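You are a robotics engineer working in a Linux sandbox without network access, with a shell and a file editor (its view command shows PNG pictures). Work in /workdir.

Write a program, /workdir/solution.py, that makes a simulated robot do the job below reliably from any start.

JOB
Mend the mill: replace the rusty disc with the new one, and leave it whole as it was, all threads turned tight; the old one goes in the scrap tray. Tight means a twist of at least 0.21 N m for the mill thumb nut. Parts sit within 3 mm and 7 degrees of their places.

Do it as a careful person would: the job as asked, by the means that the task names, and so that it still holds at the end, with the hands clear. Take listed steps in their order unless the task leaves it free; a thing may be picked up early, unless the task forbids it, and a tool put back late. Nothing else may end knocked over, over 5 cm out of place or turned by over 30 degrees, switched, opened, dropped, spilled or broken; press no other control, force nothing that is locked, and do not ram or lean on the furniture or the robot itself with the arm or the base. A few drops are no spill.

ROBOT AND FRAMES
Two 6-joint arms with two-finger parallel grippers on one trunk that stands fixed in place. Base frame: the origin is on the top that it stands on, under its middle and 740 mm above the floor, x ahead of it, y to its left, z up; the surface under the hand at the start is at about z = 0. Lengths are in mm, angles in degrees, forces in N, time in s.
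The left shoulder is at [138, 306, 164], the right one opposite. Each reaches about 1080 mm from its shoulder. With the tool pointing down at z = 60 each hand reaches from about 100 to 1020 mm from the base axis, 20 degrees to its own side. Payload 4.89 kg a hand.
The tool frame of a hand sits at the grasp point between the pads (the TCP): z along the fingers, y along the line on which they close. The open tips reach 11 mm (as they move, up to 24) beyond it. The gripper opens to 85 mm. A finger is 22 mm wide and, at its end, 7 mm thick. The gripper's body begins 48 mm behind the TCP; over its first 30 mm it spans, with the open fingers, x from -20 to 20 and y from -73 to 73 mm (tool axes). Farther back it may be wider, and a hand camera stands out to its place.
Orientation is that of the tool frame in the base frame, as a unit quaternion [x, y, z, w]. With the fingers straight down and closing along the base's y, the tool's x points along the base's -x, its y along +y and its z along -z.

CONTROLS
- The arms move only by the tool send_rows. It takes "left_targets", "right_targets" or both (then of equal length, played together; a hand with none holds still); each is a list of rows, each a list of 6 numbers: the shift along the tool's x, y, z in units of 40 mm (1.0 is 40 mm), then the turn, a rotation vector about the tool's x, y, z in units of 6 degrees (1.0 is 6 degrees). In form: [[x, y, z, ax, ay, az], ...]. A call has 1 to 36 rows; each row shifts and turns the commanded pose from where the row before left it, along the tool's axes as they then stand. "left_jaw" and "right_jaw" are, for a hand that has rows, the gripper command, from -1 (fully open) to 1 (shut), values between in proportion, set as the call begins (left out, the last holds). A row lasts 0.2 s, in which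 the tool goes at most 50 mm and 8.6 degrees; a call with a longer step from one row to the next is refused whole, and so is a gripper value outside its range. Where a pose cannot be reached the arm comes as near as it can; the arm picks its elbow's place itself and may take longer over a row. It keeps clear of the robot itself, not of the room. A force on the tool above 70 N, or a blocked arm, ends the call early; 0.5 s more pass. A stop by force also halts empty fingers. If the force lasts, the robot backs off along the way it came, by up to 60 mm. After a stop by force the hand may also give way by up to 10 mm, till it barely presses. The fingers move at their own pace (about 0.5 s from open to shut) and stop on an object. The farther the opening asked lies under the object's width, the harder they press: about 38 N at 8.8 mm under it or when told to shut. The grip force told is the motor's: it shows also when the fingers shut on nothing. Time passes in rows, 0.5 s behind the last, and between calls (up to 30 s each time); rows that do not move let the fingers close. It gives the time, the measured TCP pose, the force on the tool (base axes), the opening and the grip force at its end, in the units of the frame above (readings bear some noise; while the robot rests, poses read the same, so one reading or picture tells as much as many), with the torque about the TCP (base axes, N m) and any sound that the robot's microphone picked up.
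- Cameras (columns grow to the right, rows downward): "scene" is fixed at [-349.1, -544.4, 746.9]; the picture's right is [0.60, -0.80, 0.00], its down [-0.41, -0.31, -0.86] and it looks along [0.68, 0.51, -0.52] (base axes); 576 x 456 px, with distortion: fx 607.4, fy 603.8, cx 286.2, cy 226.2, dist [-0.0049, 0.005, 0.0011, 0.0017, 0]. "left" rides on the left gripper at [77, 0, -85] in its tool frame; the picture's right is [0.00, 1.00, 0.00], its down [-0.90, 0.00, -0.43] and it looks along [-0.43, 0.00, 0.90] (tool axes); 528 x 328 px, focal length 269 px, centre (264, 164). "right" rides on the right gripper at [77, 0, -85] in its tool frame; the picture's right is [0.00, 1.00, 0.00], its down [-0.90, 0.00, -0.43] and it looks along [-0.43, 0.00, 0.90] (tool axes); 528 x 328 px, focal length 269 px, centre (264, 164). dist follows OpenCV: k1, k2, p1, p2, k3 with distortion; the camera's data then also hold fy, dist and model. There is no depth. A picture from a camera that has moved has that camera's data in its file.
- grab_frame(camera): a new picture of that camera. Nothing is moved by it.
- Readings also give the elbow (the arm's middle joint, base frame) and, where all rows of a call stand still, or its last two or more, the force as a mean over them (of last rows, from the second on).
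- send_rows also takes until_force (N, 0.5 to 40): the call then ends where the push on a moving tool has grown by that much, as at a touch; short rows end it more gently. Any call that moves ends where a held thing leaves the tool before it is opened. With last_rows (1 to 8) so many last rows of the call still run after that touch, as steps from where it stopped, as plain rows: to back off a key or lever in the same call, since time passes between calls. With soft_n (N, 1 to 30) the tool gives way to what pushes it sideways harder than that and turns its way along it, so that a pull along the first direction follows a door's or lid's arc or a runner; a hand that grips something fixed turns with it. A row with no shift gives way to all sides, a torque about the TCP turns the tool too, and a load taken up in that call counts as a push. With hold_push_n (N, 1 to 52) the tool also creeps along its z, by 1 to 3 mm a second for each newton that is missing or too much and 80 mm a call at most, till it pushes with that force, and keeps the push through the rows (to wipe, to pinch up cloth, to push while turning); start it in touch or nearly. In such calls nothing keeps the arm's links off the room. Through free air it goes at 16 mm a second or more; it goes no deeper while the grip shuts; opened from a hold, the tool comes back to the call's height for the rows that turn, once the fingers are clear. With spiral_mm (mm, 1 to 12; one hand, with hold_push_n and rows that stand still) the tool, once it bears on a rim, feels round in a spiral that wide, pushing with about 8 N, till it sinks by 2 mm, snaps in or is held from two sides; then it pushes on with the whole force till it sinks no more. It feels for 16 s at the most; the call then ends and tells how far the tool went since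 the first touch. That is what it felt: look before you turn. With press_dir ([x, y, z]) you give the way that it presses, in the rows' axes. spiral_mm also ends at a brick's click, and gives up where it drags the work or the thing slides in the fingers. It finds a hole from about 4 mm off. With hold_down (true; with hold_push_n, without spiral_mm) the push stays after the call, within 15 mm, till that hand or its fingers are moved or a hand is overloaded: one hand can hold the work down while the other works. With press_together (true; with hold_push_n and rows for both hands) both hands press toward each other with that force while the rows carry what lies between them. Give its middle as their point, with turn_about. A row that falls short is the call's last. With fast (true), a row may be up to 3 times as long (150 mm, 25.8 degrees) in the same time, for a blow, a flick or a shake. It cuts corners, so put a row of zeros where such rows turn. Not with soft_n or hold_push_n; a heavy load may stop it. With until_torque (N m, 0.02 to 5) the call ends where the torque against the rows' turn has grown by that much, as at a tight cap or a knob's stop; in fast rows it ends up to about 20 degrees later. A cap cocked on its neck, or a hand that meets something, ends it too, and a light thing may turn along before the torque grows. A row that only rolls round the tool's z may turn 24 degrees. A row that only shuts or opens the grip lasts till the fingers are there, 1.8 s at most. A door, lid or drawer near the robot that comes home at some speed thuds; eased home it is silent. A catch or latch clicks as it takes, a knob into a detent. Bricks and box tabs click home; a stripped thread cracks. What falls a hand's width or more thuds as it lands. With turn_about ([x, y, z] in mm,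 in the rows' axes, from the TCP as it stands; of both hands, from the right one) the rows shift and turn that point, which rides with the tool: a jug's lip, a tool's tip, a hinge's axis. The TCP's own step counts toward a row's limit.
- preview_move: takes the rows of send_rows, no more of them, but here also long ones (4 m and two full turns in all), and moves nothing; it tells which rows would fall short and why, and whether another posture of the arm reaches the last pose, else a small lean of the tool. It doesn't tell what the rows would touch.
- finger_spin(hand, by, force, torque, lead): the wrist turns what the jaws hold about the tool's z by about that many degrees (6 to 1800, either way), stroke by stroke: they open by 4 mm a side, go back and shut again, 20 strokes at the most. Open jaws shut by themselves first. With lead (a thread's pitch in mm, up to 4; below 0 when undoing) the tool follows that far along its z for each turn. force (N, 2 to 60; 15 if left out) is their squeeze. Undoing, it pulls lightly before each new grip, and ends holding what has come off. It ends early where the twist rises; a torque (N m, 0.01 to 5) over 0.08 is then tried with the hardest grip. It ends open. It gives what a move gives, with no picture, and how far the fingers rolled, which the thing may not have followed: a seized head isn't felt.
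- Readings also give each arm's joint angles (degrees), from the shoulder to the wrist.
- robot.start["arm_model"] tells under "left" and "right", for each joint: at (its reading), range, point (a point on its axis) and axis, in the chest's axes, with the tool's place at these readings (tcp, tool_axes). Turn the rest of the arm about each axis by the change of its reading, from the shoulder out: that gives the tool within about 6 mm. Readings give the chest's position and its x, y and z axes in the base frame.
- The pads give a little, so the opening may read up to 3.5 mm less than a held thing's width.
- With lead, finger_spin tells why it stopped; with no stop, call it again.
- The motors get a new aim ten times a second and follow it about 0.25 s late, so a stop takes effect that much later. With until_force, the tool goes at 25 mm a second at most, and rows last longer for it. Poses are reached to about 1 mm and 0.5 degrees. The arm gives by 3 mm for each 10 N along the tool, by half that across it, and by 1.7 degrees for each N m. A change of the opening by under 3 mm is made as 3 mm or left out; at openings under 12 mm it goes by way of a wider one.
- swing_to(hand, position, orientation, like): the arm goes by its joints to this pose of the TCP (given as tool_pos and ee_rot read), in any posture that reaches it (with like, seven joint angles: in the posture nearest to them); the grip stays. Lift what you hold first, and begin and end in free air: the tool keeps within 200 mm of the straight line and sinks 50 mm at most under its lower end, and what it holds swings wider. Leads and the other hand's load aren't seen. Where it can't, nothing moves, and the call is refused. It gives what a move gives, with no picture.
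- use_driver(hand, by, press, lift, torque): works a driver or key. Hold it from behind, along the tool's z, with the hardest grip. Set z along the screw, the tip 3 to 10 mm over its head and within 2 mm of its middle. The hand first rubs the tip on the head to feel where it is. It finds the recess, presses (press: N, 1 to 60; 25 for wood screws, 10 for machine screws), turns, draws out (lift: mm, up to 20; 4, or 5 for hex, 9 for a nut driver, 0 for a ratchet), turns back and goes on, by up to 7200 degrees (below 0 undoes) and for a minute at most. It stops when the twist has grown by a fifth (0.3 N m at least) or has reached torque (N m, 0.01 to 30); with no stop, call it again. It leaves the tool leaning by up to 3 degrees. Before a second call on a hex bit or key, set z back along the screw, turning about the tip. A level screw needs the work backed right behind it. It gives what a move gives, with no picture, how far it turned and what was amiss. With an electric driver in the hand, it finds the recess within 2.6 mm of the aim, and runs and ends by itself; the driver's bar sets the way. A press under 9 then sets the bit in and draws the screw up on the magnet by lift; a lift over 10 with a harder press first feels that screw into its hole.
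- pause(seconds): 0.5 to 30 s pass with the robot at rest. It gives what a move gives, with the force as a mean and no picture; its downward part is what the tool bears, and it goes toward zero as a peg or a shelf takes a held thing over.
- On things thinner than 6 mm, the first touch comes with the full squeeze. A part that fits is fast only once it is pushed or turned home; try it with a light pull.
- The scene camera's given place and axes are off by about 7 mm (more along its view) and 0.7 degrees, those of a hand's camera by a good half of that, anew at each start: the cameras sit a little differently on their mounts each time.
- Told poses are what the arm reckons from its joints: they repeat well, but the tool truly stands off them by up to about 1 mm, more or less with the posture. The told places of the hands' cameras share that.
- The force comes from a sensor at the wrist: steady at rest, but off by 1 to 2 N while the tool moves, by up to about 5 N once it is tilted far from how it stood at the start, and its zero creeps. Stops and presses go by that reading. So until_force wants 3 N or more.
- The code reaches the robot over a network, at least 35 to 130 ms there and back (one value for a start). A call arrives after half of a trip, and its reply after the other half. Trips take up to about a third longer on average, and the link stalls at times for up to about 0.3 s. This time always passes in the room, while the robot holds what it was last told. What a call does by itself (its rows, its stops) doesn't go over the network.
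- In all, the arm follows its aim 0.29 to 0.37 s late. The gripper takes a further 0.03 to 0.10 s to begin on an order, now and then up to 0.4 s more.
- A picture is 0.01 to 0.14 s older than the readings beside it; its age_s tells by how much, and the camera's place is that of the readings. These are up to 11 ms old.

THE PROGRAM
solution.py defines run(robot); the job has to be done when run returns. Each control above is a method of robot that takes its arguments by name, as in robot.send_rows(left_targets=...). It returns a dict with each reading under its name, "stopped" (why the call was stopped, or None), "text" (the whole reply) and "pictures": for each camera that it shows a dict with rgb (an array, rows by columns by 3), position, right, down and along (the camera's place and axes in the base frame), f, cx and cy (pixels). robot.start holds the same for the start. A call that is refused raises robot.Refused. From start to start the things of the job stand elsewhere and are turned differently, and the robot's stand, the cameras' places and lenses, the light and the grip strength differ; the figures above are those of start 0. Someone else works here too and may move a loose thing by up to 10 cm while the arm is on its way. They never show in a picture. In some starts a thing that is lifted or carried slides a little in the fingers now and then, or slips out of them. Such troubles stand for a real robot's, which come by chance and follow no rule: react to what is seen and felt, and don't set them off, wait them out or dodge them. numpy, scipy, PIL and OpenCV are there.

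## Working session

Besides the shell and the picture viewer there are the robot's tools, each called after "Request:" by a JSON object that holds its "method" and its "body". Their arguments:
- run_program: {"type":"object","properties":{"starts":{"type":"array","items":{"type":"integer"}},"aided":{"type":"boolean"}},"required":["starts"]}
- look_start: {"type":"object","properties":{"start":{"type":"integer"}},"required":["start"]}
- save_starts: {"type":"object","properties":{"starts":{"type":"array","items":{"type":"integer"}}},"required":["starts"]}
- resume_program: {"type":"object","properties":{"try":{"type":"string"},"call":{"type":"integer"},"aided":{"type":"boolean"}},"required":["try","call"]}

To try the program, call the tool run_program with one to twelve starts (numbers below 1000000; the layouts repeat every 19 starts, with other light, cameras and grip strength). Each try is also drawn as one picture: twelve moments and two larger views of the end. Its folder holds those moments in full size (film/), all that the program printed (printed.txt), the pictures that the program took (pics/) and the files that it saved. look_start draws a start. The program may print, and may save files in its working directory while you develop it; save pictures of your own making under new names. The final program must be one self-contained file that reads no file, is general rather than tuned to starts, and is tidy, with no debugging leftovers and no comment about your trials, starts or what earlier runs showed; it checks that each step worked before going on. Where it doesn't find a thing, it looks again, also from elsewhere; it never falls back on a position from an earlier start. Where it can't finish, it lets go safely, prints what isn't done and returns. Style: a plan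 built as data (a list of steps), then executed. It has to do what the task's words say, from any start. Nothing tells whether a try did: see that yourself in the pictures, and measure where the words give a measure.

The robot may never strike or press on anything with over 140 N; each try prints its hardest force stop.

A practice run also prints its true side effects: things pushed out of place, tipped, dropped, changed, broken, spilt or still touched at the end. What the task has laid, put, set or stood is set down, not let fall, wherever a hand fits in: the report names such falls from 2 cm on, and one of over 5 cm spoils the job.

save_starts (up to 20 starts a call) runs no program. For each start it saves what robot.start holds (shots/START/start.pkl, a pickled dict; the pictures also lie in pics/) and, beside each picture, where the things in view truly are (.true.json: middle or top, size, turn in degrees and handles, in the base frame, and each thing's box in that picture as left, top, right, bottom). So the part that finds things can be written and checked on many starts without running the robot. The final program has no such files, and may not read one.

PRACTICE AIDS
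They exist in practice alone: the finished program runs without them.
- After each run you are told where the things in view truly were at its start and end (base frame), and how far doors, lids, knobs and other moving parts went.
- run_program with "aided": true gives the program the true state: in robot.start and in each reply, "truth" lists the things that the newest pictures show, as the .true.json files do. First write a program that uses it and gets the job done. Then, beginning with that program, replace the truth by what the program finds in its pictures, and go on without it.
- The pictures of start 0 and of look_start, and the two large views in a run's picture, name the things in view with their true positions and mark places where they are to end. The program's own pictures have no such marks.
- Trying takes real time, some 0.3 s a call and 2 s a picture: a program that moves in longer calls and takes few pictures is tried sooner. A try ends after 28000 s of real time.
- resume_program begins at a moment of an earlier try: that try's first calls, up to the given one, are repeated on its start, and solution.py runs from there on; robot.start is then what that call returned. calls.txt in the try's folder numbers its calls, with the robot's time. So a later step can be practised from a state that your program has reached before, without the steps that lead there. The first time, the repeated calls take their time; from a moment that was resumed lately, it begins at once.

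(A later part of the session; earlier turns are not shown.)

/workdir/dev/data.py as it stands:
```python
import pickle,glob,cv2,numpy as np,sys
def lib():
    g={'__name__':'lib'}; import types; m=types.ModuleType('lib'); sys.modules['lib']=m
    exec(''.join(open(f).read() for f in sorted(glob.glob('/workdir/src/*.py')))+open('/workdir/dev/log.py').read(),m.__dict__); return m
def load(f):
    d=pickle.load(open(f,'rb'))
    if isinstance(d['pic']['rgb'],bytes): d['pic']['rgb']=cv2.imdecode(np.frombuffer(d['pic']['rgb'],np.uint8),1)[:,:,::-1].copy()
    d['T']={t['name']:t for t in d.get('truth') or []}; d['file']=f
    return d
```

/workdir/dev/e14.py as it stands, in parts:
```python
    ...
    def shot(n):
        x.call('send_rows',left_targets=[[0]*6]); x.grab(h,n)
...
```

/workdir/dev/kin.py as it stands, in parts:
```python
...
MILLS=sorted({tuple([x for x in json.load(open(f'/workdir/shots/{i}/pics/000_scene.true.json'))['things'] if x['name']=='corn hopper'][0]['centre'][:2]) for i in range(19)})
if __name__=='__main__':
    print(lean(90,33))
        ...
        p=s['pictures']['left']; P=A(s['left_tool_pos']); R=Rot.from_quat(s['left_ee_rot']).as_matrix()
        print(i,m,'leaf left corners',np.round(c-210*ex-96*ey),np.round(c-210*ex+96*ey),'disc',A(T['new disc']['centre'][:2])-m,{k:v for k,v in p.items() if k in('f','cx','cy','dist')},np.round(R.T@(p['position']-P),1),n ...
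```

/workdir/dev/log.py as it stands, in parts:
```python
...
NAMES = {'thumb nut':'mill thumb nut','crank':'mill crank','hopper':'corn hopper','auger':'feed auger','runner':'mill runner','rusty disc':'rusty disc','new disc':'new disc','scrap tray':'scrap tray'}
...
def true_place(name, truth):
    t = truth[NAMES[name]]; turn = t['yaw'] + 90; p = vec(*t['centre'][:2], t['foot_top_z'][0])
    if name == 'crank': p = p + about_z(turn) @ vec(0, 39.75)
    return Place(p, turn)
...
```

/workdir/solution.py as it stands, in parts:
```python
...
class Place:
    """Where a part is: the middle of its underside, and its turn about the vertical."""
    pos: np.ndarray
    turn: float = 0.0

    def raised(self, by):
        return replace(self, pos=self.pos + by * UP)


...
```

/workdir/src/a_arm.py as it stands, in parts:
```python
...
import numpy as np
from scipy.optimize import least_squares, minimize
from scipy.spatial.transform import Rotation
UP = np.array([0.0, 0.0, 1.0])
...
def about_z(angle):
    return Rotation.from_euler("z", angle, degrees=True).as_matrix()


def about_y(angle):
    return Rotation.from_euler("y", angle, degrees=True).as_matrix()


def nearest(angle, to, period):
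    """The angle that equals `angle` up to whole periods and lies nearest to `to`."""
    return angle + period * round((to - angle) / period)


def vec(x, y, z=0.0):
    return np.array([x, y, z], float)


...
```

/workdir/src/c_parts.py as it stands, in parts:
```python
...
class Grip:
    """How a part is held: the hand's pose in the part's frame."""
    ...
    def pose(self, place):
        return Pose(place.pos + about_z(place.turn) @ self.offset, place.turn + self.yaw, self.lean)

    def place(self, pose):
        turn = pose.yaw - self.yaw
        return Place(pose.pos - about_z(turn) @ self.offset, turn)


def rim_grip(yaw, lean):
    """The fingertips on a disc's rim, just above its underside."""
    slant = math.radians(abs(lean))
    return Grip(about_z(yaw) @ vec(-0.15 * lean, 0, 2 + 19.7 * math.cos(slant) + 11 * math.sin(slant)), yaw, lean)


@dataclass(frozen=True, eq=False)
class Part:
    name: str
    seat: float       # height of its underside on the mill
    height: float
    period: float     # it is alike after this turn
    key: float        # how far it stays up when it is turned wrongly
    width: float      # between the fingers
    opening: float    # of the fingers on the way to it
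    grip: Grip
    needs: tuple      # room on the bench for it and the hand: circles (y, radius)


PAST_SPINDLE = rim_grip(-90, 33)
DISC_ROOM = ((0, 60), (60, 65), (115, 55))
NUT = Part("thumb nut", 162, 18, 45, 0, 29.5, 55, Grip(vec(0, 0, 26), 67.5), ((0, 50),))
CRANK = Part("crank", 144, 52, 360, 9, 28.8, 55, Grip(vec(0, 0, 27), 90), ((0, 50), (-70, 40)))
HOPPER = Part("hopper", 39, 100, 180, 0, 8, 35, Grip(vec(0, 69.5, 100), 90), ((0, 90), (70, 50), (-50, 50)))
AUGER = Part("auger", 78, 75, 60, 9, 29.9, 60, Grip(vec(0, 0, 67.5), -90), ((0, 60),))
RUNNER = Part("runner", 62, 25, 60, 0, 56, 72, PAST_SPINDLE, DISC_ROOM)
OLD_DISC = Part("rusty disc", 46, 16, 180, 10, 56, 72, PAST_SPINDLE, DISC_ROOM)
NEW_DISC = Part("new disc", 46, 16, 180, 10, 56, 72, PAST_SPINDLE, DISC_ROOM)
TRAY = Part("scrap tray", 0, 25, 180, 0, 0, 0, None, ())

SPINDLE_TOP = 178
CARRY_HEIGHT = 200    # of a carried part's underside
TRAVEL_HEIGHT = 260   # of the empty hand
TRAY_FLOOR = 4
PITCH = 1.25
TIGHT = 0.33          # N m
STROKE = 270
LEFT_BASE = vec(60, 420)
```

View /workdir/v/a.png

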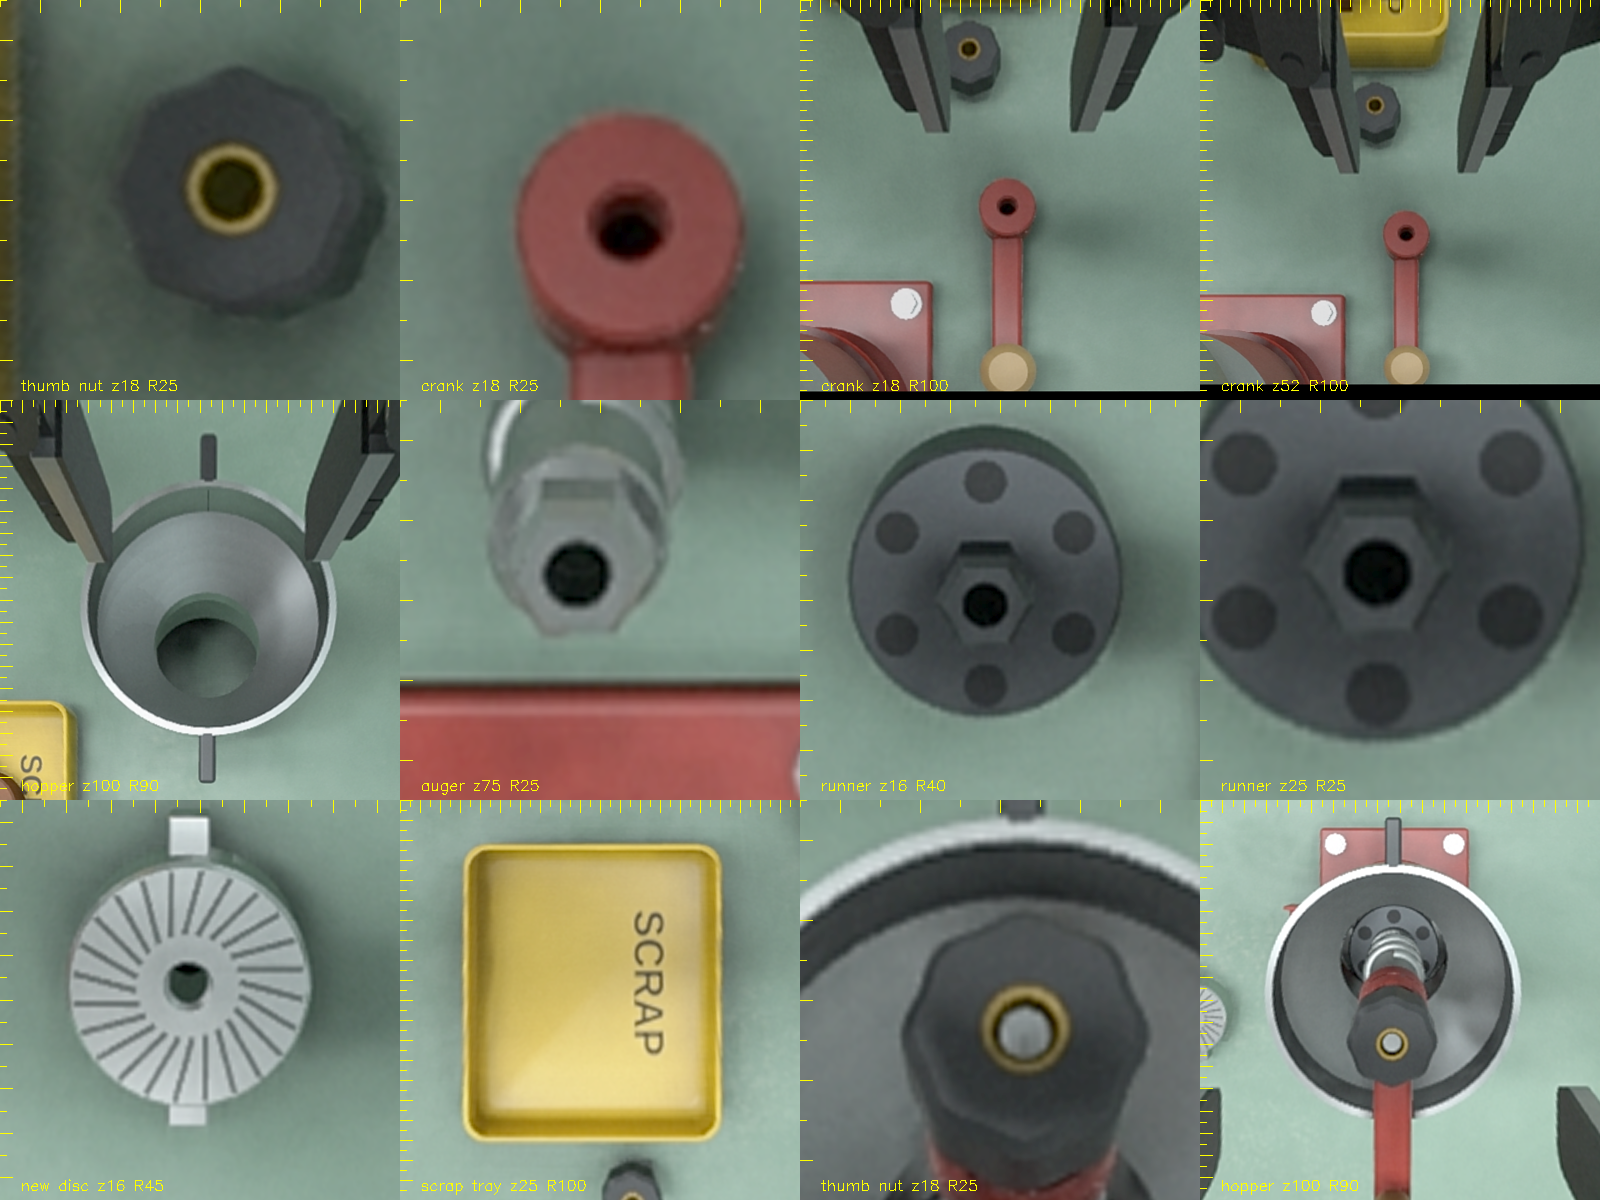

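```bash
cd /workdir && cat > src/b_see.py <<'E'


# ---------------------------------------------------------------- seeing

@dataclass(frozen=True)
class Place:
    """Where a part is: the middle of its underside, and its turn about the vertical."""
    pos: np.ndarray
    turn: float = 0.0

    def raised(self, by):
        return replace(self, pos=self.pos + by * UP)

    def turned_near(self, turn, period):
        return replace(self, turn=nearest(self.turn, turn, period))


# Colours against the bench's own, as logs of red/green, blue/green and brightness: (middle, spread).
GREEN = ((0, 0, -0.2), (0.05, 0.05, 1.0))
DARK = ((0.19, 0.16, -1.0), (0.09, 0.1, 0.45))
HOLE = ((0.12, 0.05, -1.8), (0.2, 0.25, 0.6))
STEEL = ((0.17, 0.12, 0.1), (0.08, 0.08, 0.5))
RED = ((1.1, 0.12, -1.1), (0.25, 0.15, 0.5))
TAN = ((0.48, -0.33, -0.1), (0.12, 0.18, 0.5))
BRASS = ((0.35, -0.4, -0.5), (0.15, 0.3, 0.6))
YELLOW = ((0.42, -1.0, 0.0), (0.12, 0.4, 0.6))
RUST = ((0.68, -0.2, -0.9), (0.18, 0.2, 0.5))


def likeness(colours, tint):
    return np.exp(-0.5 * (((colours - np.float32(tint[0])) / np.float32(tint[1])) ** 2).sum(axis=-1))


class Picture:
    """A picture of the hand camera. The mount is the camera's error: a shift and a turn in its own axes."""

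    def __init__(self, shot, mount):
        self.told = np.array(shot["position"], float), np.column_stack([shot["right"], shot["down"], shot["along"]])
        self.focal, self.centre = shot["f"], np.array([shot["cx"], shot["cy"]], float)
        logs = np.log(cv2.GaussianBlur(shot["rgb"].astype(np.float32), (0, 0), 0.8) + 12)
        colour = np.dstack([logs[..., 0] - logs[..., 1], logs[..., 2] - logs[..., 1], logs[..., 1]])
        red, blue = colour[..., 0], colour[..., 1]
        greenish = (red + blue < -0.25) & (red < -0.1) & (blue > -0.3)
        self.colour = colour - np.float32(np.median(colour[greenish], axis=0) if greenish.any() else (-0.22, -0.12, 5))
        self.remount(mount)

    def remount(self, mount):
        position, axes = self.told
        self.position = position + axes @ mount[:3]
        self.axes = axes @ Rotation.from_rotvec(mount[3:], degrees=True).as_matrix()

    def local(self, points):
        return (points - self.position) @ self.axes

    def project(self, points):
        local = self.local(points)
        return local[..., :2] / np.maximum(local[..., 2:], 1.0) * self.focal + self.centre

    def colours(self, pixels):
        """The colours at these pixels; beyond the picture's border they are NaN."""
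        return cv2.remap(self.colour, pixels.astype(np.float32), None, cv2.INTER_LINEAR,
                         borderMode=cv2.BORDER_CONSTANT, borderValue=(np.nan,) * 3)


def ring(radius, z, count=24, x=0.0, y=0.0):
    """Points on a level circle, each with its outward direction."""
    angles = (np.arange(count) + 0.5) * 2 * np.pi / count
    outward = np.column_stack([np.cos(angles), np.sin(angles), np.zeros(count)])
    return np.hstack([vec(x, y, z) + radius * outward, outward])


def line(start, end, count=4):
    """Points on a straight edge, each with the level direction to its right."""
    start, end = vec(*start), vec(*end)
    outward = np.cross(end - start, UP)
    shares = (np.arange(count)[:, None] + 0.5) / count
    return np.hstack([start + shares * (end - start), np.tile(outward / np.linalg.norm(outward), (count, 1))])


def polygon(sides, radius, z, count=3):
    """The sides of a regular polygon with a corner along x."""
    corners = [about_z(360 * k / sides) @ vec(radius, 0, z) for k in range(sides + 1)]
    return np.vstack([line(a, b, count) for a, b in zip(corners, corners[1:])])


def tabs(half_width, inner, outer, z):
    """The outlines of two tabs that stand out along +y and -y."""
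    corners = [(half_width, inner, z), (half_width, outer, z), (-half_width, outer, z), (-half_width, inner, z)]
    one = np.vstack([line(a, b) for a, b in zip(corners, corners[1:])])
    return np.vstack([one, one * [-1, -1, 1, -1, -1, 1]])


class Looks:
    """What a part looks like, in its own frame.

    edges: its upper edges; skirt: its lower edges, which count where they face the camera;
    core: coloured patches that are alike at any turn; marks: those that tell its turn.
    """

    def __init__(self, edges, core, marks=(), skirt=()):
        self.edges = np.vstack([*edges, *skirt])
        self.on_skirt = np.arange(len(self.edges)) >= sum(map(len, edges))
        self.core, self.patches = core, [*core, *marks]

    def sharpness(self, picture, pos, rot):
        """For each pose, how clearly the picture shows the edges there, from 0 to 1."""
        points = pos[:, None] + self.edges[:, :3] @ rot.transpose(0, 2, 1)
        outward = self.edges[:, 3:] @ rot.transpose(0, 2, 1)
        pixels = picture.project(points)
        across = picture.project(points + outward) - pixels
        across /= np.linalg.norm(across, axis=-1, keepdims=True) + 1e-9
        step = picture.colours(pixels + across) - picture.colours(pixels - across)
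        contrast = np.nan_to_num(np.linalg.norm(step * np.float32((1.5, 1.5, 1)), axis=-1))
        shown = ~self.on_skirt | (((picture.position - points) * outward).sum(axis=-1).mean(axis=0) > 15)
        return (contrast / (contrast + 0.25))[:, shown].mean(axis=1)

    @staticmethod
    def tint(picture, pos, rot, patches):
        """For each pose, how well the picture's colours match the patches there, from 0 to 1."""
        matches = [np.nan_to_num(likeness(picture.colours(picture.project(
            pos[:, None] + points[:, :3] @ rot.transpose(0, 2, 1))), tint)).mean(axis=1) for tint, points in patches]
        return np.mean(matches, axis=0)

    def match(self, picture, places, weight=0.5):
        """Edges and colours together, for rows of x, y, z and turn."""
        pos, rot = places[:, :3], about_z(places[:, 3:])
        return self.sharpness(picture, pos, rot) + weight * self.tint(picture, pos, rot, self.patches)


def lattice(*axes):
    return np.stack(np.meshgrid(*axes, indexing="ij"), axis=-1).reshape(-1, len(axes)).astype(float)


def climb(score, start, steps, rounds=5):
    """Looks for the best score on ever finer lattices round the start."""
    pattern = lattice(*[step * np.arange(-2, 3) if step else [0] for step in steps])
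    for _ in range(rounds):
        tries = start + pattern
        start = tries[score(tries).argmax()]
        pattern = pattern / 2
    return start


def locate(picture, part, near, reach, depth_step=0):
    """The part's likeliest place within reach of a point at its height, and how well it matches there."""
    looks = part.looks
    cell = float(np.clip(np.linalg.norm(near - picture.position) / 90, reach / 85, 6))
    span = cell * np.arange(-math.ceil(reach / cell), math.ceil(reach / cell) + 1)
    spots = near + lattice(span, span, [0])
    rough = looks.tint(picture, spots, np.eye(3)[None], looks.core).reshape(len(span), -1)
    peaks = np.flatnonzero(rough == cv2.dilate(rough, np.ones((5, 5))))
    found = []
    for peak in peaks[np.argsort(-rough.flat[peaks])[:5]]:
        shifts = cell * 0.5 * np.arange(-3, 4)
        tries = np.r_[spots[peak], 0] + lattice(shifts, shifts, [0], np.arange(0, part.period, 5))
        best = tries[looks.match(picture, tries, 1).argmax()]
        best = climb(lambda places: looks.match(picture, places, 0.2), best, (cell / 2, cell / 2, depth_step, 2))
        found.append((float(looks.match(picture, best[None], 1)[0]), best))
    quality, best = max(found, key=lambda entry: entry[0])
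    return Place(best[:3], best[3]), quality


def calibrate(pictures, mill):
    """Finds the camera's mount error and the mill's true place from views of the nut and the hopper on it."""
    mount = np.zeros(6)
    for reach in (18, 4):
        sights = []
        for picture in pictures:
            picture.remount(mount)
            nut, nut_quality = locate(picture, NUT, mill.pos + NUT.seat * UP, reach)
            hopper, hopper_quality = locate(picture, HOPPER, mill.pos + HOPPER.seat * UP, reach, depth_step=2)
            sights.append((picture, picture.project(nut.pos + NUT.height * UP),
                           picture.local(hopper.pos + HOPPER.height * UP), hopper.turn))

        def misses(guess):
            result = [guess[:3] / 20, guess[3:6] / 3, guess[8:] / 6]
            for view, nut_pixel, rim_middle, _ in sights:
                view.remount(guess[:6])
                result.append(view.project(vec(*guess[6:8], NUT.seat + NUT.height)) - nut_pixel)
                rim = vec(*(guess[6:8] + guess[8:]), HOPPER.seat + HOPPER.height)
                result.append((view.local(rim) - rim_middle) * (1.5, 1.5, 0.5))
            return np.concatenate(result)

        fit = least_squares(misses, np.r_[mount, mill.pos[:2], 0, 0], loss="soft_l1", f_scale=0.4)
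        mount = fit.x[:6]
        mill = Place(vec(*fit.x[6:8]), float(np.median([nearest(sight[3], mill.turn, 180) for sight in sights])))
    return mount, mill, float(np.percentile(np.abs(fit.fun), 80))


def slide_of(picture, part, place, pose):
    """How a held part lies against where the hand should have it: ahead, higher and pitched."""
    level = about_z(pose.yaw)

    def score(slides):
        pitch = level @ about_y(slides[:, 2:]) @ level.T
        pos = pose.pos + pitch @ (place.pos - pose.pos) + np.outer(slides[:, 0], level[:, 0]) + np.outer(slides[:, 1], UP)
        rot = pitch @ about_z(place.turn)
        looks = part.looks
        return (looks.sharpness(picture, pos, rot) + 0.3 * looks.tint(picture, pos, rot, looks.patches)
                - 0.004 * slides[:, 0] ** 2 - 0.0015 * np.abs(slides[:, 2]))

    tries = lattice((-1, 0, 1), np.arange(-30, 6, 0.75), np.arange(-18, 19, 3))
    return climb(score, tries[score(tries).argmax()], (0.5, 0.5, 1.5), rounds=3)
E
python3 - <<'E'
s=open('/workdir/src/c_parts.py').read()
a=s.index('@dataclass(frozen=True, eq=False)\nclass Part'); b=s.index('SPINDLE_TOP')
new='''@dataclass(frozen=True, eq=False)
class Part:
    name: str
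    height: float
    period: float         # it is alike after this turn
    looks: Looks
    sure: float           # a match this good is the part
    seat: float = 0       # height of its underside on the mill
    key: float = 0        # how far it stays up there when it is turned wrongly
    width: float = 0      # between the fingers
    opening: float = 0    # of the fingers on the way to it
    grip: Grip = None


def disc(name, tint):
    lugs = np.vstack([ring(2, 11, 3, y=32.5), ring(2, 11, 3, y=-32.5)])
    looks = Looks(edges=[ring(28, 16, 32), ring(4.8, 16, 10), tabs(4.7, 28.5, 37, 11)], skirt=[ring(28, 0)],
                  core=[(tint, ring(10, 16, 8)), (tint, ring(23, 16, 12)), (GREEN, ring(38, 12, 14))],
                  marks=[(tint, lugs)])
    return Part(name, 16, 180, looks, 0.7, seat=46, key=10, width=56, opening=72, grip=PAST_SPINDLE)


PAST_SPINDLE = rim_grip(-90, 33)
NUT = Part("thumb nut", 18, 45, Looks(
    edges=[ring(4.2, 18, 16), ring(5.9, 18, 16), polygon(8, 15.5, 18)], skirt=[ring(15, 0, 16)],
    core=[(BRASS, ring(5, 18, 8)), (DARK, ring(11, 18, 10))]),
    0.7, seat=162, width=29.5, opening=55, grip=Grip(vec(0, 0, 26), 67.5))
CRANK = Part("crank", 52, 360, Looks(
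    edges=[ring(14.5, 18), ring(5.2, 18, 10), line((8, -62, 14), (8, -18, 14), 10),
           line((-8, -18, 14), (-8, -62, 14), 10), ring(7.8, 52, 10, y=-80)],
    core=[(RED, ring(10, 18, 10)), (GREEN, ring(22, 18, 10))],
    marks=[(RED, line((0, -20, 14), (0, -60, 14), 8)), (TAN, ring(5, 46, 8, y=-80))]),
    0.7, seat=144, key=9, width=28.8, opening=55, grip=Grip(vec(0, 0, 27), 90))
HOPPER = Part("hopper", 100, 180, Looks(
    edges=[ring(58, 100, 48), ring(55, 100, 48), tabs(4, 59, 80, 100)],
    core=[(STEEL, ring(56.5, 100, 24)), (DARK, ring(48, 100, 16)), (GREEN, ring(68, 100, 16))],
    marks=[(DARK, np.vstack([line((0, 62, 100), (0, 78, 100)), line((0, -62, 100), (0, -78, 100))]))]),
    0.7, seat=39, width=8, opening=35, grip=Grip(vec(0, 69.5, 100), 90))
AUGER = Part("auger", 75, 60, Looks(
    edges=[ring(4.3, 75), polygon(6, 9.2, 75)],
    core=[(HOLE, ring(1.5, 75, 5)), (STEEL, ring(6.5, 75, 10)), (GREEN, ring(20, 70, 10))]),
    0.7, seat=78, key=9, width=29.9, opening=60, grip=Grip(vec(0, 0, 67.5), -90))
RUNNER = Part("runner", 25, 60, Looks(
    edges=[ring(28, 16, 32), ring(4.3, 25, 10), polygon(6, 9.2, 25, 2),
           *[ring(4.3, 16, 6, x, y) for x, y in ring(21, 0, 6)[:, :2]]], skirt=[ring(28, 0)],
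    core=[(DARK, ring(13, 16, 8)), (DARK, ring(25, 16, 12)), (GREEN, ring(38, 12, 14)), (HOLE, ring(1.5, 25, 4))]),
    0.7, seat=62, width=56, opening=72, grip=PAST_SPINDLE)
OLD_DISC = disc("rusty disc", RUST)
NEW_DISC = disc("new disc", STEEL)
TRAY_CORNERS = [(65, -75, 25), (65, 75, 25), (-65, 75, 25), (-65, -75, 25), (65, -75, 25)]
TRAY = Part("scrap tray", 25, 180, Looks(
    edges=[line(a, b, 10) for a, b in zip(TRAY_CORNERS, TRAY_CORNERS[1:])],
    core=[(YELLOW, ring(20, 25, 8)), (YELLOW, ring(60, 25)), (GREEN, ring(105, 25))]), 0.7)
MILL = Part("mill", 180, 360, Looks(
    edges=[ring(58, 139, 32), ring(55, 139, 32), tabs(4, 59, 80, 139)],
    core=[(STEEL, ring(56.5, 139, 16)), (DARK, ring(44, 139, 16)), (DARK, ring(11, 180, 8)), (GREEN, ring(85, 139, 12))],
    marks=[(RED, line((0, -20, 158), (0, -60, 158), 8)), (TAN, ring(5, 190, 8, y=-80))]), 0.7)

'''
open('/workdir/src/c_parts.py','w').write(s[:a]+new+s[b:])
s=open('/workdir/src/a_arm.py').read()
s=s.replace("from scipy.optimize import least_squares, minimize","from scipy.optimize import least_squares")
open('/workdir/src/a_arm.py','w').write(s)
E
cat > dev/cal.py <<'E'
from data import *
import time
L=lib(); out={}
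for run in sorted(glob.glob('/workdir/runs/01[78]_start*')):
    D=[load(f'{run}/p{i:03d}.pkl') for i in range(1,7)]
    t=time.time()
    true=L.true_place('hopper',D[2]['T']).pos*[1,1,0]
    P=[L.Picture(d['pic'],np.zeros(6)) for d in D]
    fs=[L.locate(p,L.MILL,L.vec(*p.position[:2])+[60,0,0],380) for p in P[:2]]
    m,q=max(fs,key=lambda f:f[1]); t1=time.time()
    mount,mill,res=L.calibrate(P[2:],m.turned_near(0,360))
    print(run[-8:],[(np.round(f[0].pos-true)[:2].tolist(),round(f[0].turn),round(f[1],2)) for f in fs],np.round(mount,2),np.round(mill.pos-true,2)[:2],round(mill.turn,1),round(res,2),'t %.1f %.1f'%(t1-t,time.time()-t1))
    out[run]=(mount,mill.pos,mill.turn)
pickle.dump(out,open('/workdir/v/cal.pkl','wb'))
E
cd dev && python3 cal.py
```

```text
7_start0 [([-4.0, 4.0], -1, 1.23), ([-3.0, 1.0], 359, 1.15)] [-2.95 -0.74 -1.9  -0.43 -0.06  0.1 ] [-0.06 -0.07] -0.1 0.31 t 1.5 2.3
_start12 [([1.0, -5.0], -1, 0.99), ([1.0, -3.0], 355, 1.17)] [ 3.32 -1.75  4.29 -0.18  0.13 -0.26] [0.12 0.33] 0.9 0.18 t 1.3 2.4
8_start1 [([-4.0, -0.0], 2, 1.22), ([-4.0, -3.0], -1, 1.08)] [ 1.54  2.89 -1.8  -0.15 -0.1   0.23] [-0.29 -0.57] -0.6 0.13 t 1.4 1.7
_start10 [([0.0, -1.0], 0, 1.15), ([-4.0, 3.0], 0, 1.04)] [ 0.34 -0.84  6.03 -0.21  0.1  -0.  ] [-0.41 -0.15] 0.4 0.27 t 1.3 1.5
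_start11 [([-1.0, 11.0], 359, 1.04), ([-1.0, 4.0], -1, 0.98)] [-4.06 -2.19 -3.03 -0.35 -0.27 -0.42] [0.2 0.3] -0.2 0.37 t 1.2 2.0
_start13 [([2.0, -1.0], 0, 1.19), ([5.0, 4.0], -1, 1.13)] [ 2.05 -1.26  3.58  0.29 -0.25 -0.19] [0.26 0.35] 0.2 0.21 t 1.2 2.1
_start14 [([-5.0, 3.0], 0, 1.26), ([-3.0, 7.0], -2, 1.19)] [-2.29 -2.41  3.19 -0.94 -0.23  0.12] [-0.01  0.22] -0.6 0.3 t 1.0 2.1
8_start2 [([255.0, 173.0], 252, 0.58), ([4.0, 1.0], 1, 1.07)] [-0.43 -4.34 -1.36 -0.06 -0.03  0.3 ] [0.03 0.09] 0.1 0.18 t 1.0 2.7
8_start3 [([-0.0, -10.0], 218, 0.83), ([2.0, -5.0], 2, 0.97)] [ 1.77 -1.35  5.51 -0.21  0.4   0.25] [0.09 0.04] 0.2 0.19 t 1.0 2.3
8_start4 [([-9.0, -4.0], 179, 0.84), ([277.0, 122.0], 293, 0.66)] [-0.9   4.24  4.99 -0.16  0.23 -0.06] [-0.58 -0.3 ] 180.1 0.23 t 1.2 2.1
8_start5 [([-5.0, -3.0], -1, 1.22), ([-3.0, -4.0], 0, 1.19)] [ 2.74  3.02  0.23 -0.23 -0.03  0.24] [0.27 0.39] -0.6 0.18 t 1.2 2.1
8_start6 [([195.0, 88.0], 306, 0.6), ([-6.0, -7.0], 0, 1.08)] [ 3.31  1.32 -5.65 -0.34  0.27  0.49] [-0.28  0.22] -0.1 0.22 t 1.1 2.1
8_start7 [([-3.0, -5.0], 356, 1.05), ([-4.0, -8.0], 1, 0.97)] [ 1.87  2.11 -0.13 -0.27  0.42  0.01] [ 0.18 -0.25] 0.1 0.18 t 1.2 2.0
8_start9 [([-1.0, -9.0], 356, 1.06), ([-3.0, 5.0], -1, 0.96)] [ 1.15  1.96 12.21 -0.36 -0.17  0.32] [-0.08 -0.07] 0.6 0.77 t 1.2 2.0
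```

```bash
cd /workdir && cat > dev/show.py <<'E'
from data import *
L=lib()
def overlay(d,P,part,place,text=''):
    im=cv2.resize(d['pic']['rgb'][:,:,::-1],None,fx=2,fy=2,interpolation=cv2.INTER_CUBIC)
    if part is not None:
        for u in P.project(place.pos+part.looks.edges[:,:3]@L.about_z(place.turn).T): cv2.circle(im,(int(u[0]*2+1),int(u[1]*2+1)),1,(255,0,255),-1)
    cv2.putText(im,d['file'][-24:]+' '+text,(5,20),0,.6,(0,255,255),2); return im
def sheet(ims,cols,name='/workdir/v/a.png',scale=1):
    while len(ims)%cols: ims.append(ims[0]*0)
    cv2.imwrite(name,cv2.resize(np.vstack([np.hstack(ims[i:i+cols]) for i in range(0,len(ims),cols)]),None,fx=scale,fy=scale,interpolation=cv2.INTER_AREA))
if __name__=='__main__':
    sheet([overlay(load('/workdir/runs/'+f+'.pkl'),None,None,None) for f in sys.argv[2:]],int(sys.argv[1]),scale=.5)
E
cd dev && python3 show.py 3 018_start4/p00{1,2,3} 018_start9/p00{3,4,5,6} 018_start2/p00{1,2}
```

```text
(no output)
```

View /workdir/v/a.png

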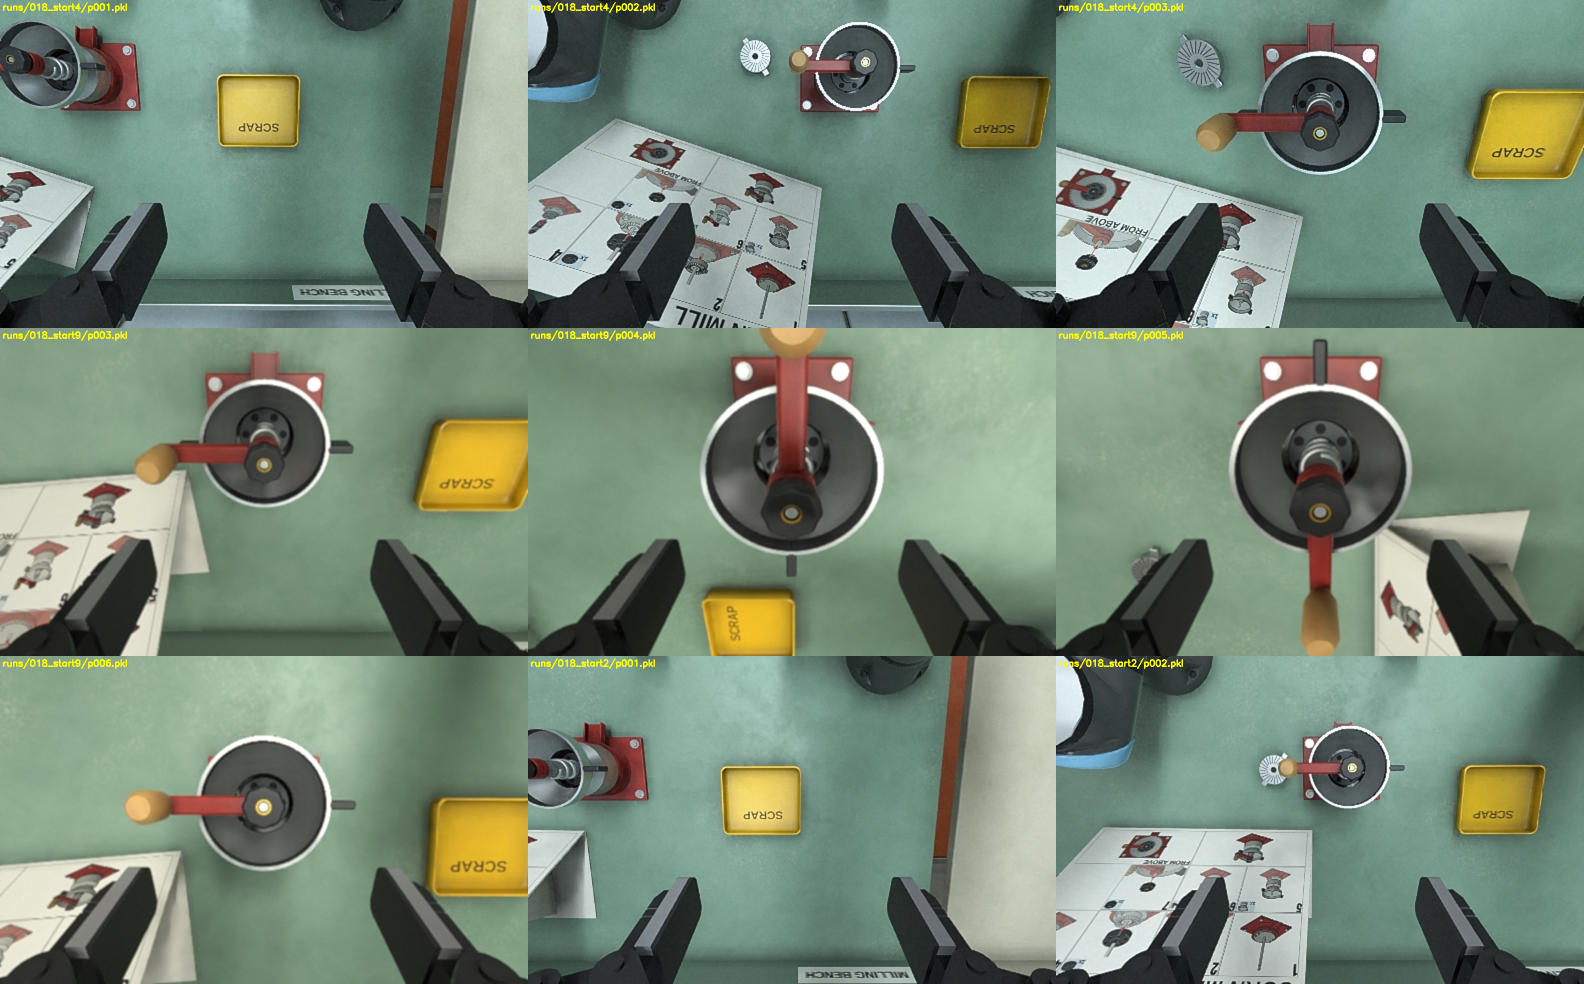

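```bash
cd /workdir/dev && cat > tints.py <<'E'
from data import *
L=lib(); C=pickle.load(open('/workdir/v/cal.pkl','rb'))
PARTS={p.name:p for p in (L.NUT,L.CRANK,L.HOPPER,L.AUGER,L.RUNNER,L.OLD_DISC,L.NEW_DISC,L.TRAY)}
names={id(getattr(L,n)):n for n in 'GREEN DARK HOLE STEEL RED TAN BRASS YELLOW RUST'.split()}
S={}
for run,(mount,mp,mt) in C.items():
    if run.endswith('9'): continue
    for f in sorted(glob.glob(run+'/p*.pkl')):
        d=load(f)
        if d['held']: continue
        P=L.Picture(d['pic'],mount)
        todo=[(n,p,L.true_place(n,d['T'])) for n,p in PARTS.items() if L.NAMES[n] in d['T']]
        todo=[t for t in todo if t[2].pos[2]<10]
        if d['step'].startswith('find'): todo.append(('mill',L.MILL,L.Place(mp)))
        for n,p,pl in todo:
            u=P.project(pl.pos+p.height*L.UP); dist=np.linalg.norm(pl.pos+p.height*L.UP-P.position)
            if not(150<u[0]<380 and 30<u[1]<190): continue
            for k,(t,pts) in enumerate(p.looks.patches):
                c=P.colours(P.project(pl.pos+pts[:,:3]@L.about_z(pl.turn).T)[None])[0]
                S.setdefault((n,k,names[id(t)],'near' if dist<230 else 'far'),[]).append(c)
for k,v in sorted(S.items()):
    c=np.vstack(v); c=c[~np.isnan(c[:,0])]; print(k,len(v),' '.join('[%5.2f %5.2f %5.2f]'%tuple(np.percentile(c[:,i],[12,50,88])) for i in range(3)))
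E
python3 tints.py
```

```text
('auger', 0, 'HOLE', 'far') 8 [-0.04  0.04  0.10] [-0.01  0.04  0.08] [-1.84 -1.57 -1.24]
('auger', 0, 'HOLE', 'near') 14 [-0.01  0.08  0.16] [-0.02  0.03  0.08] [-2.19 -1.88 -1.67]
('auger', 1, 'STEEL', 'far') 8 [ 0.13  0.14  0.16] [ 0.08  0.09  0.10] [-0.04  0.09  0.20]
('auger', 1, 'STEEL', 'near') 14 [ 0.11  0.13  0.15] [ 0.06  0.08  0.09] [-0.34 -0.27 -0.13]
('auger', 2, 'GREEN', 'far') 8 [-0.01  0.01  0.09] [-0.01  0.00  0.05] [-0.47 -0.17  0.02]
('auger', 2, 'GREEN', 'near') 14 [-0.01  0.01  0.10] [-0.01  0.00  0.05] [-0.52 -0.05  0.07]
('crank', 0, 'RED', 'far') 15 [ 0.65  0.83  0.88] [ 0.06  0.07  0.09] [-0.71 -0.61 -0.33]
('crank', 0, 'RED', 'near') 15 [ 0.85  0.92  1.02] [ 0.01  0.05  0.07] [-1.21 -0.98 -0.82]
('crank', 1, 'GREEN', 'far') 15 [ 0.00  0.02  0.12] [-0.00  0.01  0.03] [-0.45 -0.27 -0.04]
('crank', 1, 'GREEN', 'near') 15 [ 0.01  0.02  0.07] [-0.02 -0.00  0.04] [-0.77 -0.48 -0.25]
('crank', 2, 'RED', 'far') 15 [ 0.63  0.73  0.89] [ 0.06  0.08  0.10] [-0.62 -0.48 -0.27]
('crank', 2, 'RED', 'near') 15 [ 0.62  0.76  0.85] [ 0.07  0.08  0.10] [-0.76 -0.51 -0.28]
('crank', 3, 'TAN', 'far') 15 [ 0.34  0.36  0.39] [-0.32 -0.21 -0.16] [-0.19  0.14  0.21]
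('crank', 3, 'TAN', 'near') 15 [ 0.35  0.36  0.37] [-0.20 -0.19 -0.17] [ 0.10  0.17  0.22]
('hopper', 0, 'STEEL', 'far') 7 [ 0.13  0.15  0.20] [ 0.09  0.11  0.14] [ 0.10  0.34  0.47]
('hopper', 0, 'STEEL', 'near') 17 [ 0.12  0.14  0.19] [ 0.09  0.12  0.14] [-0.24  0.31  0.58]
('hopper', 1, 'DARK', 'far') 7 [ 0.08  0.11  0.14] [ 0.07  0.10  0.11] [-0.77 -0.57 -0.39]
('hopper', 1, 'DARK', 'near') 17 [ 0.02  0.11  0.16] [ 0.02  0.10  0.12] [-0.78 -0.45 -0.15]
('hopper', 2, 'GREEN', 'far') 7 [-0.01  0.01  0.02] [-0.01  0.00  0.01] [-0.44 -0.04  0.14]
('hopper', 2, 'GREEN', 'near') 17 [-0.02 -0.00  0.03] [-0.01 -0.00  0.02] [-0.29 -0.02  0.13]
('hopper', 3, 'DARK', 'far') 7 [ 0.11  0.14  0.15] [ 0.10  0.12  0.13] [-0.87 -0.61 -0.46]
('hopper', 3, 'DARK', 'near') 17 [ 0.13  0.15  0.16] [ 0.12  0.14  0.15] [-1.18 -1.00 -0.29]
('mill', 0, 'STEEL', 'far') 20 [ 0.14  0.19  0.25] [ 0.08  0.10  0.14] [ 0.17  0.32  0.47]
('mill', 0, 'STEEL', 'near') 41 [ 0.13  0.16  0.24] [ 0.08  0.11  0.13] [ 0.04  0.32  0.49]
('mill', 1, 'DARK', 'far') 20 [ 0.13  0.14  0.24] [ 0.09  0.11  0.11] [-0.78 -0.58 -0.41]
('mill', 1, 'DARK', 'near') 41 [ 0.13  0.15  0.19] [ 0.09  0.10  0.11] [-0.84 -0.61 -0.44]
('mill', 2, 'DARK', 'far') 20 [ 0.15  0.16  0.17] [ 0.12  0.13  0.14] [-0.63 -0.51 -0.38]
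('mill', 2, 'DARK', 'near') 41 [ 0.14  0.15  0.16] [ 0.12  0.13  0.14] [-1.22 -0.75 -0.53]
('mill', 3, 'GREEN', 'far') 20 [-0.01  0.01  0.28] [-0.01  0.01  0.03] [-0.30 -0.02  0.11]
('mill', 3, 'GREEN', 'near') 41 [-0.01  0.00  0.03] [-0.01  0.00  0.02] [-0.14 -0.00  0.10]
('mill', 4, 'RED', 'far') 20 [ 0.70  0.76  0.97] [ 0.05  0.09  0.10] [-0.61 -0.44 -0.37]
('mill', 4, 'RED', 'near') 41 [ 0.77  0.92  1.03] [ 0.02  0.06  0.08] [-1.06 -0.83 -0.61]
('mill', 5, 'TAN', 'far') 20 [ 0.36  0.37  0.39] [-0.26 -0.22 -0.20] [ 0.00  0.11  0.19]
('mill', 5, 'TAN', 'near') 41 [ 0.36  0.39  0.41] [-0.34 -0.28 -0.20] [-0.17  0.08  0.18]
('new disc', 0, 'STEEL', 'far') 45 [ 0.14  0.17  0.25] [ 0.07  0.11  0.12] [ 0.05  0.33  0.50]
('new disc', 0, 'STEEL', 'near') 21 [ 0.12  0.15  0.16] [ 0.10  0.11  0.12] [ 0.08  0.20  0.36]
('new disc', 1, 'STEEL', 'far') 45 [ 0.14  0.16  0.24] [ 0.07  0.11  0.12] [-0.00  0.31  0.47]
('new disc', 1, 'STEEL', 'near') 21 [ 0.12  0.15  0.17] [ 0.10  0.11  0.12] [ 0.02  0.19  0.34]
('new disc', 2, 'GREEN', 'far') 45 [-0.01  0.01  0.06] [-0.00  0.01  0.04] [-0.20 -0.04  0.06]
('new disc', 2, 'GREEN', 'near') 21 [-0.01  0.00  0.02] [-0.01  0.00  0.02] [-0.46 -0.22  0.01]
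('new disc', 3, 'STEEL', 'far') 45 [ 0.13  0.16  0.23] [ 0.07  0.10  0.13] [ 0.02  0.31  0.48]
('new disc', 3, 'STEEL', 'near') 21 [ 0.13  0.15  0.17] [ 0.09  0.11  0.12] [-0.03  0.20  0.34]
('runner', 0, 'DARK', 'far') 13 [ 0.12  0.13  0.14] [ 0.14  0.15  0.16] [-0.81 -0.61 -0.26]
('runner', 0, 'DARK', 'near') 16 [ 0.11  0.13  0.15] [ 0.12  0.14  0.16] [-1.15 -0.97 -0.75]
('runner', 1, 'DARK', 'far') 13 [ 0.09  0.12  0.13] [ 0.11  0.13  0.15] [-0.75 -0.51 -0.26]
('runner', 1, 'DARK', 'near') 16 [ 0.07  0.12  0.14] [ 0.09  0.14  0.15] [-1.01 -0.79 -0.53]
('runner', 2, 'GREEN', 'far') 13 [-0.01  0.01  0.04] [-0.00  0.01  0.03] [-0.25 -0.07  0.06]
('runner', 2, 'GREEN', 'near') 16 [-0.01 -0.00  0.02] [-0.01  0.00  0.01] [-0.66 -0.13  0.20]
('runner', 3, 'HOLE', 'far') 13 [-0.02  0.03  0.10] [ 0.02  0.07  0.11] [-1.95 -1.67 -1.31]
('runner', 3, 'HOLE', 'near') 16 [ 0.09  0.16  0.22] [ 0.06  0.11  0.17] [-2.40 -2.15 -2.00]
('rusty disc', 0, 'RUST', 'far') 11 [ 0.54  0.55  0.57] [-0.15 -0.14 -0.12] [-0.52 -0.46 -0.41]
('rusty disc', 0, 'RUST', 'near') 7 [ 0.54  0.57  0.58] [-0.16 -0.14 -0.11] [-0.55 -0.50 -0.44]
('rusty disc', 1, 'RUST', 'far') 11 [ 0.52  0.55  0.57] [-0.20 -0.15 -0.12] [-0.54 -0.46 -0.42]
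('rusty disc', 1, 'RUST', 'near') 7 [ 0.53  0.55  0.57] [-0.21 -0.14 -0.11] [-0.73 -0.54 -0.45]
('rusty disc', 2, 'GREEN', 'far') 11 [ 0.35  0.37  0.39] [-0.84 -0.66 -0.43] [-0.35  0.04  0.18]
('rusty disc', 2, 'GREEN', 'near') 7 [ 0.36  0.39  0.41] [-0.96 -0.89 -0.67] [-0.71  0.09  0.18]
('rusty disc', 3, 'RUST', 'far') 11 [ 0.42  0.51  0.54] [-0.46 -0.20 -0.10] [-0.69 -0.56 -0.34]
('rusty disc', 3, 'RUST', 'near') 7 [ 0.51  0.55  0.58] [-0.34 -0.17 -0.13] [-1.46 -0.82 -0.40]
('scrap tray', 0, 'YELLOW', 'far') 35 [ 0.32  0.36  0.55] [-0.66 -0.52 -0.14] [-0.46  0.23  0.35]
('scrap tray', 0, 'YELLOW', 'near') 7 [ 0.39  0.52  0.58] [-0.83 -0.17 -0.12] [-0.60 -0.46  0.15]
('scrap tray', 1, 'YELLOW', 'far') 35 [ 0.35  0.37  0.43] [-1.14 -0.64 -0.45] [-0.27  0.12  0.26]
('scrap tray', 1, 'YELLOW', 'near') 7 [ 0.39  0.46  0.50] [-1.43 -1.21 -0.83] [-0.57 -0.36 -0.22]
('scrap tray', 2, 'GREEN', 'far') 35 [-0.00  0.02  0.04] [-0.01  0.01  0.02] [-0.17  0.02  0.14]
('scrap tray', 2, 'GREEN', 'near') 7 [-0.01 -0.00  0.20] [-0.02 -0.00  0.01] [-0.66  0.01  0.13]
('thumb nut', 0, 'BRASS', 'far') 17 [ 0.23  0.30  0.34] [-0.37 -0.26 -0.16] [-0.69 -0.35 -0.03]
('thumb nut', 0, 'BRASS', 'near') 17 [ 0.30  0.33  0.35] [-0.46 -0.35 -0.24] [-0.94 -0.68 -0.42]
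('thumb nut', 1, 'DARK', 'far') 17 [ 0.14  0.15  0.16] [ 0.11  0.13  0.14] [-0.89 -0.75 -0.53]
('thumb nut', 1, 'DARK', 'near') 17 [ 0.13  0.15  0.16] [ 0.11  0.13  0.14] [-1.28 -1.11 -0.79]
```

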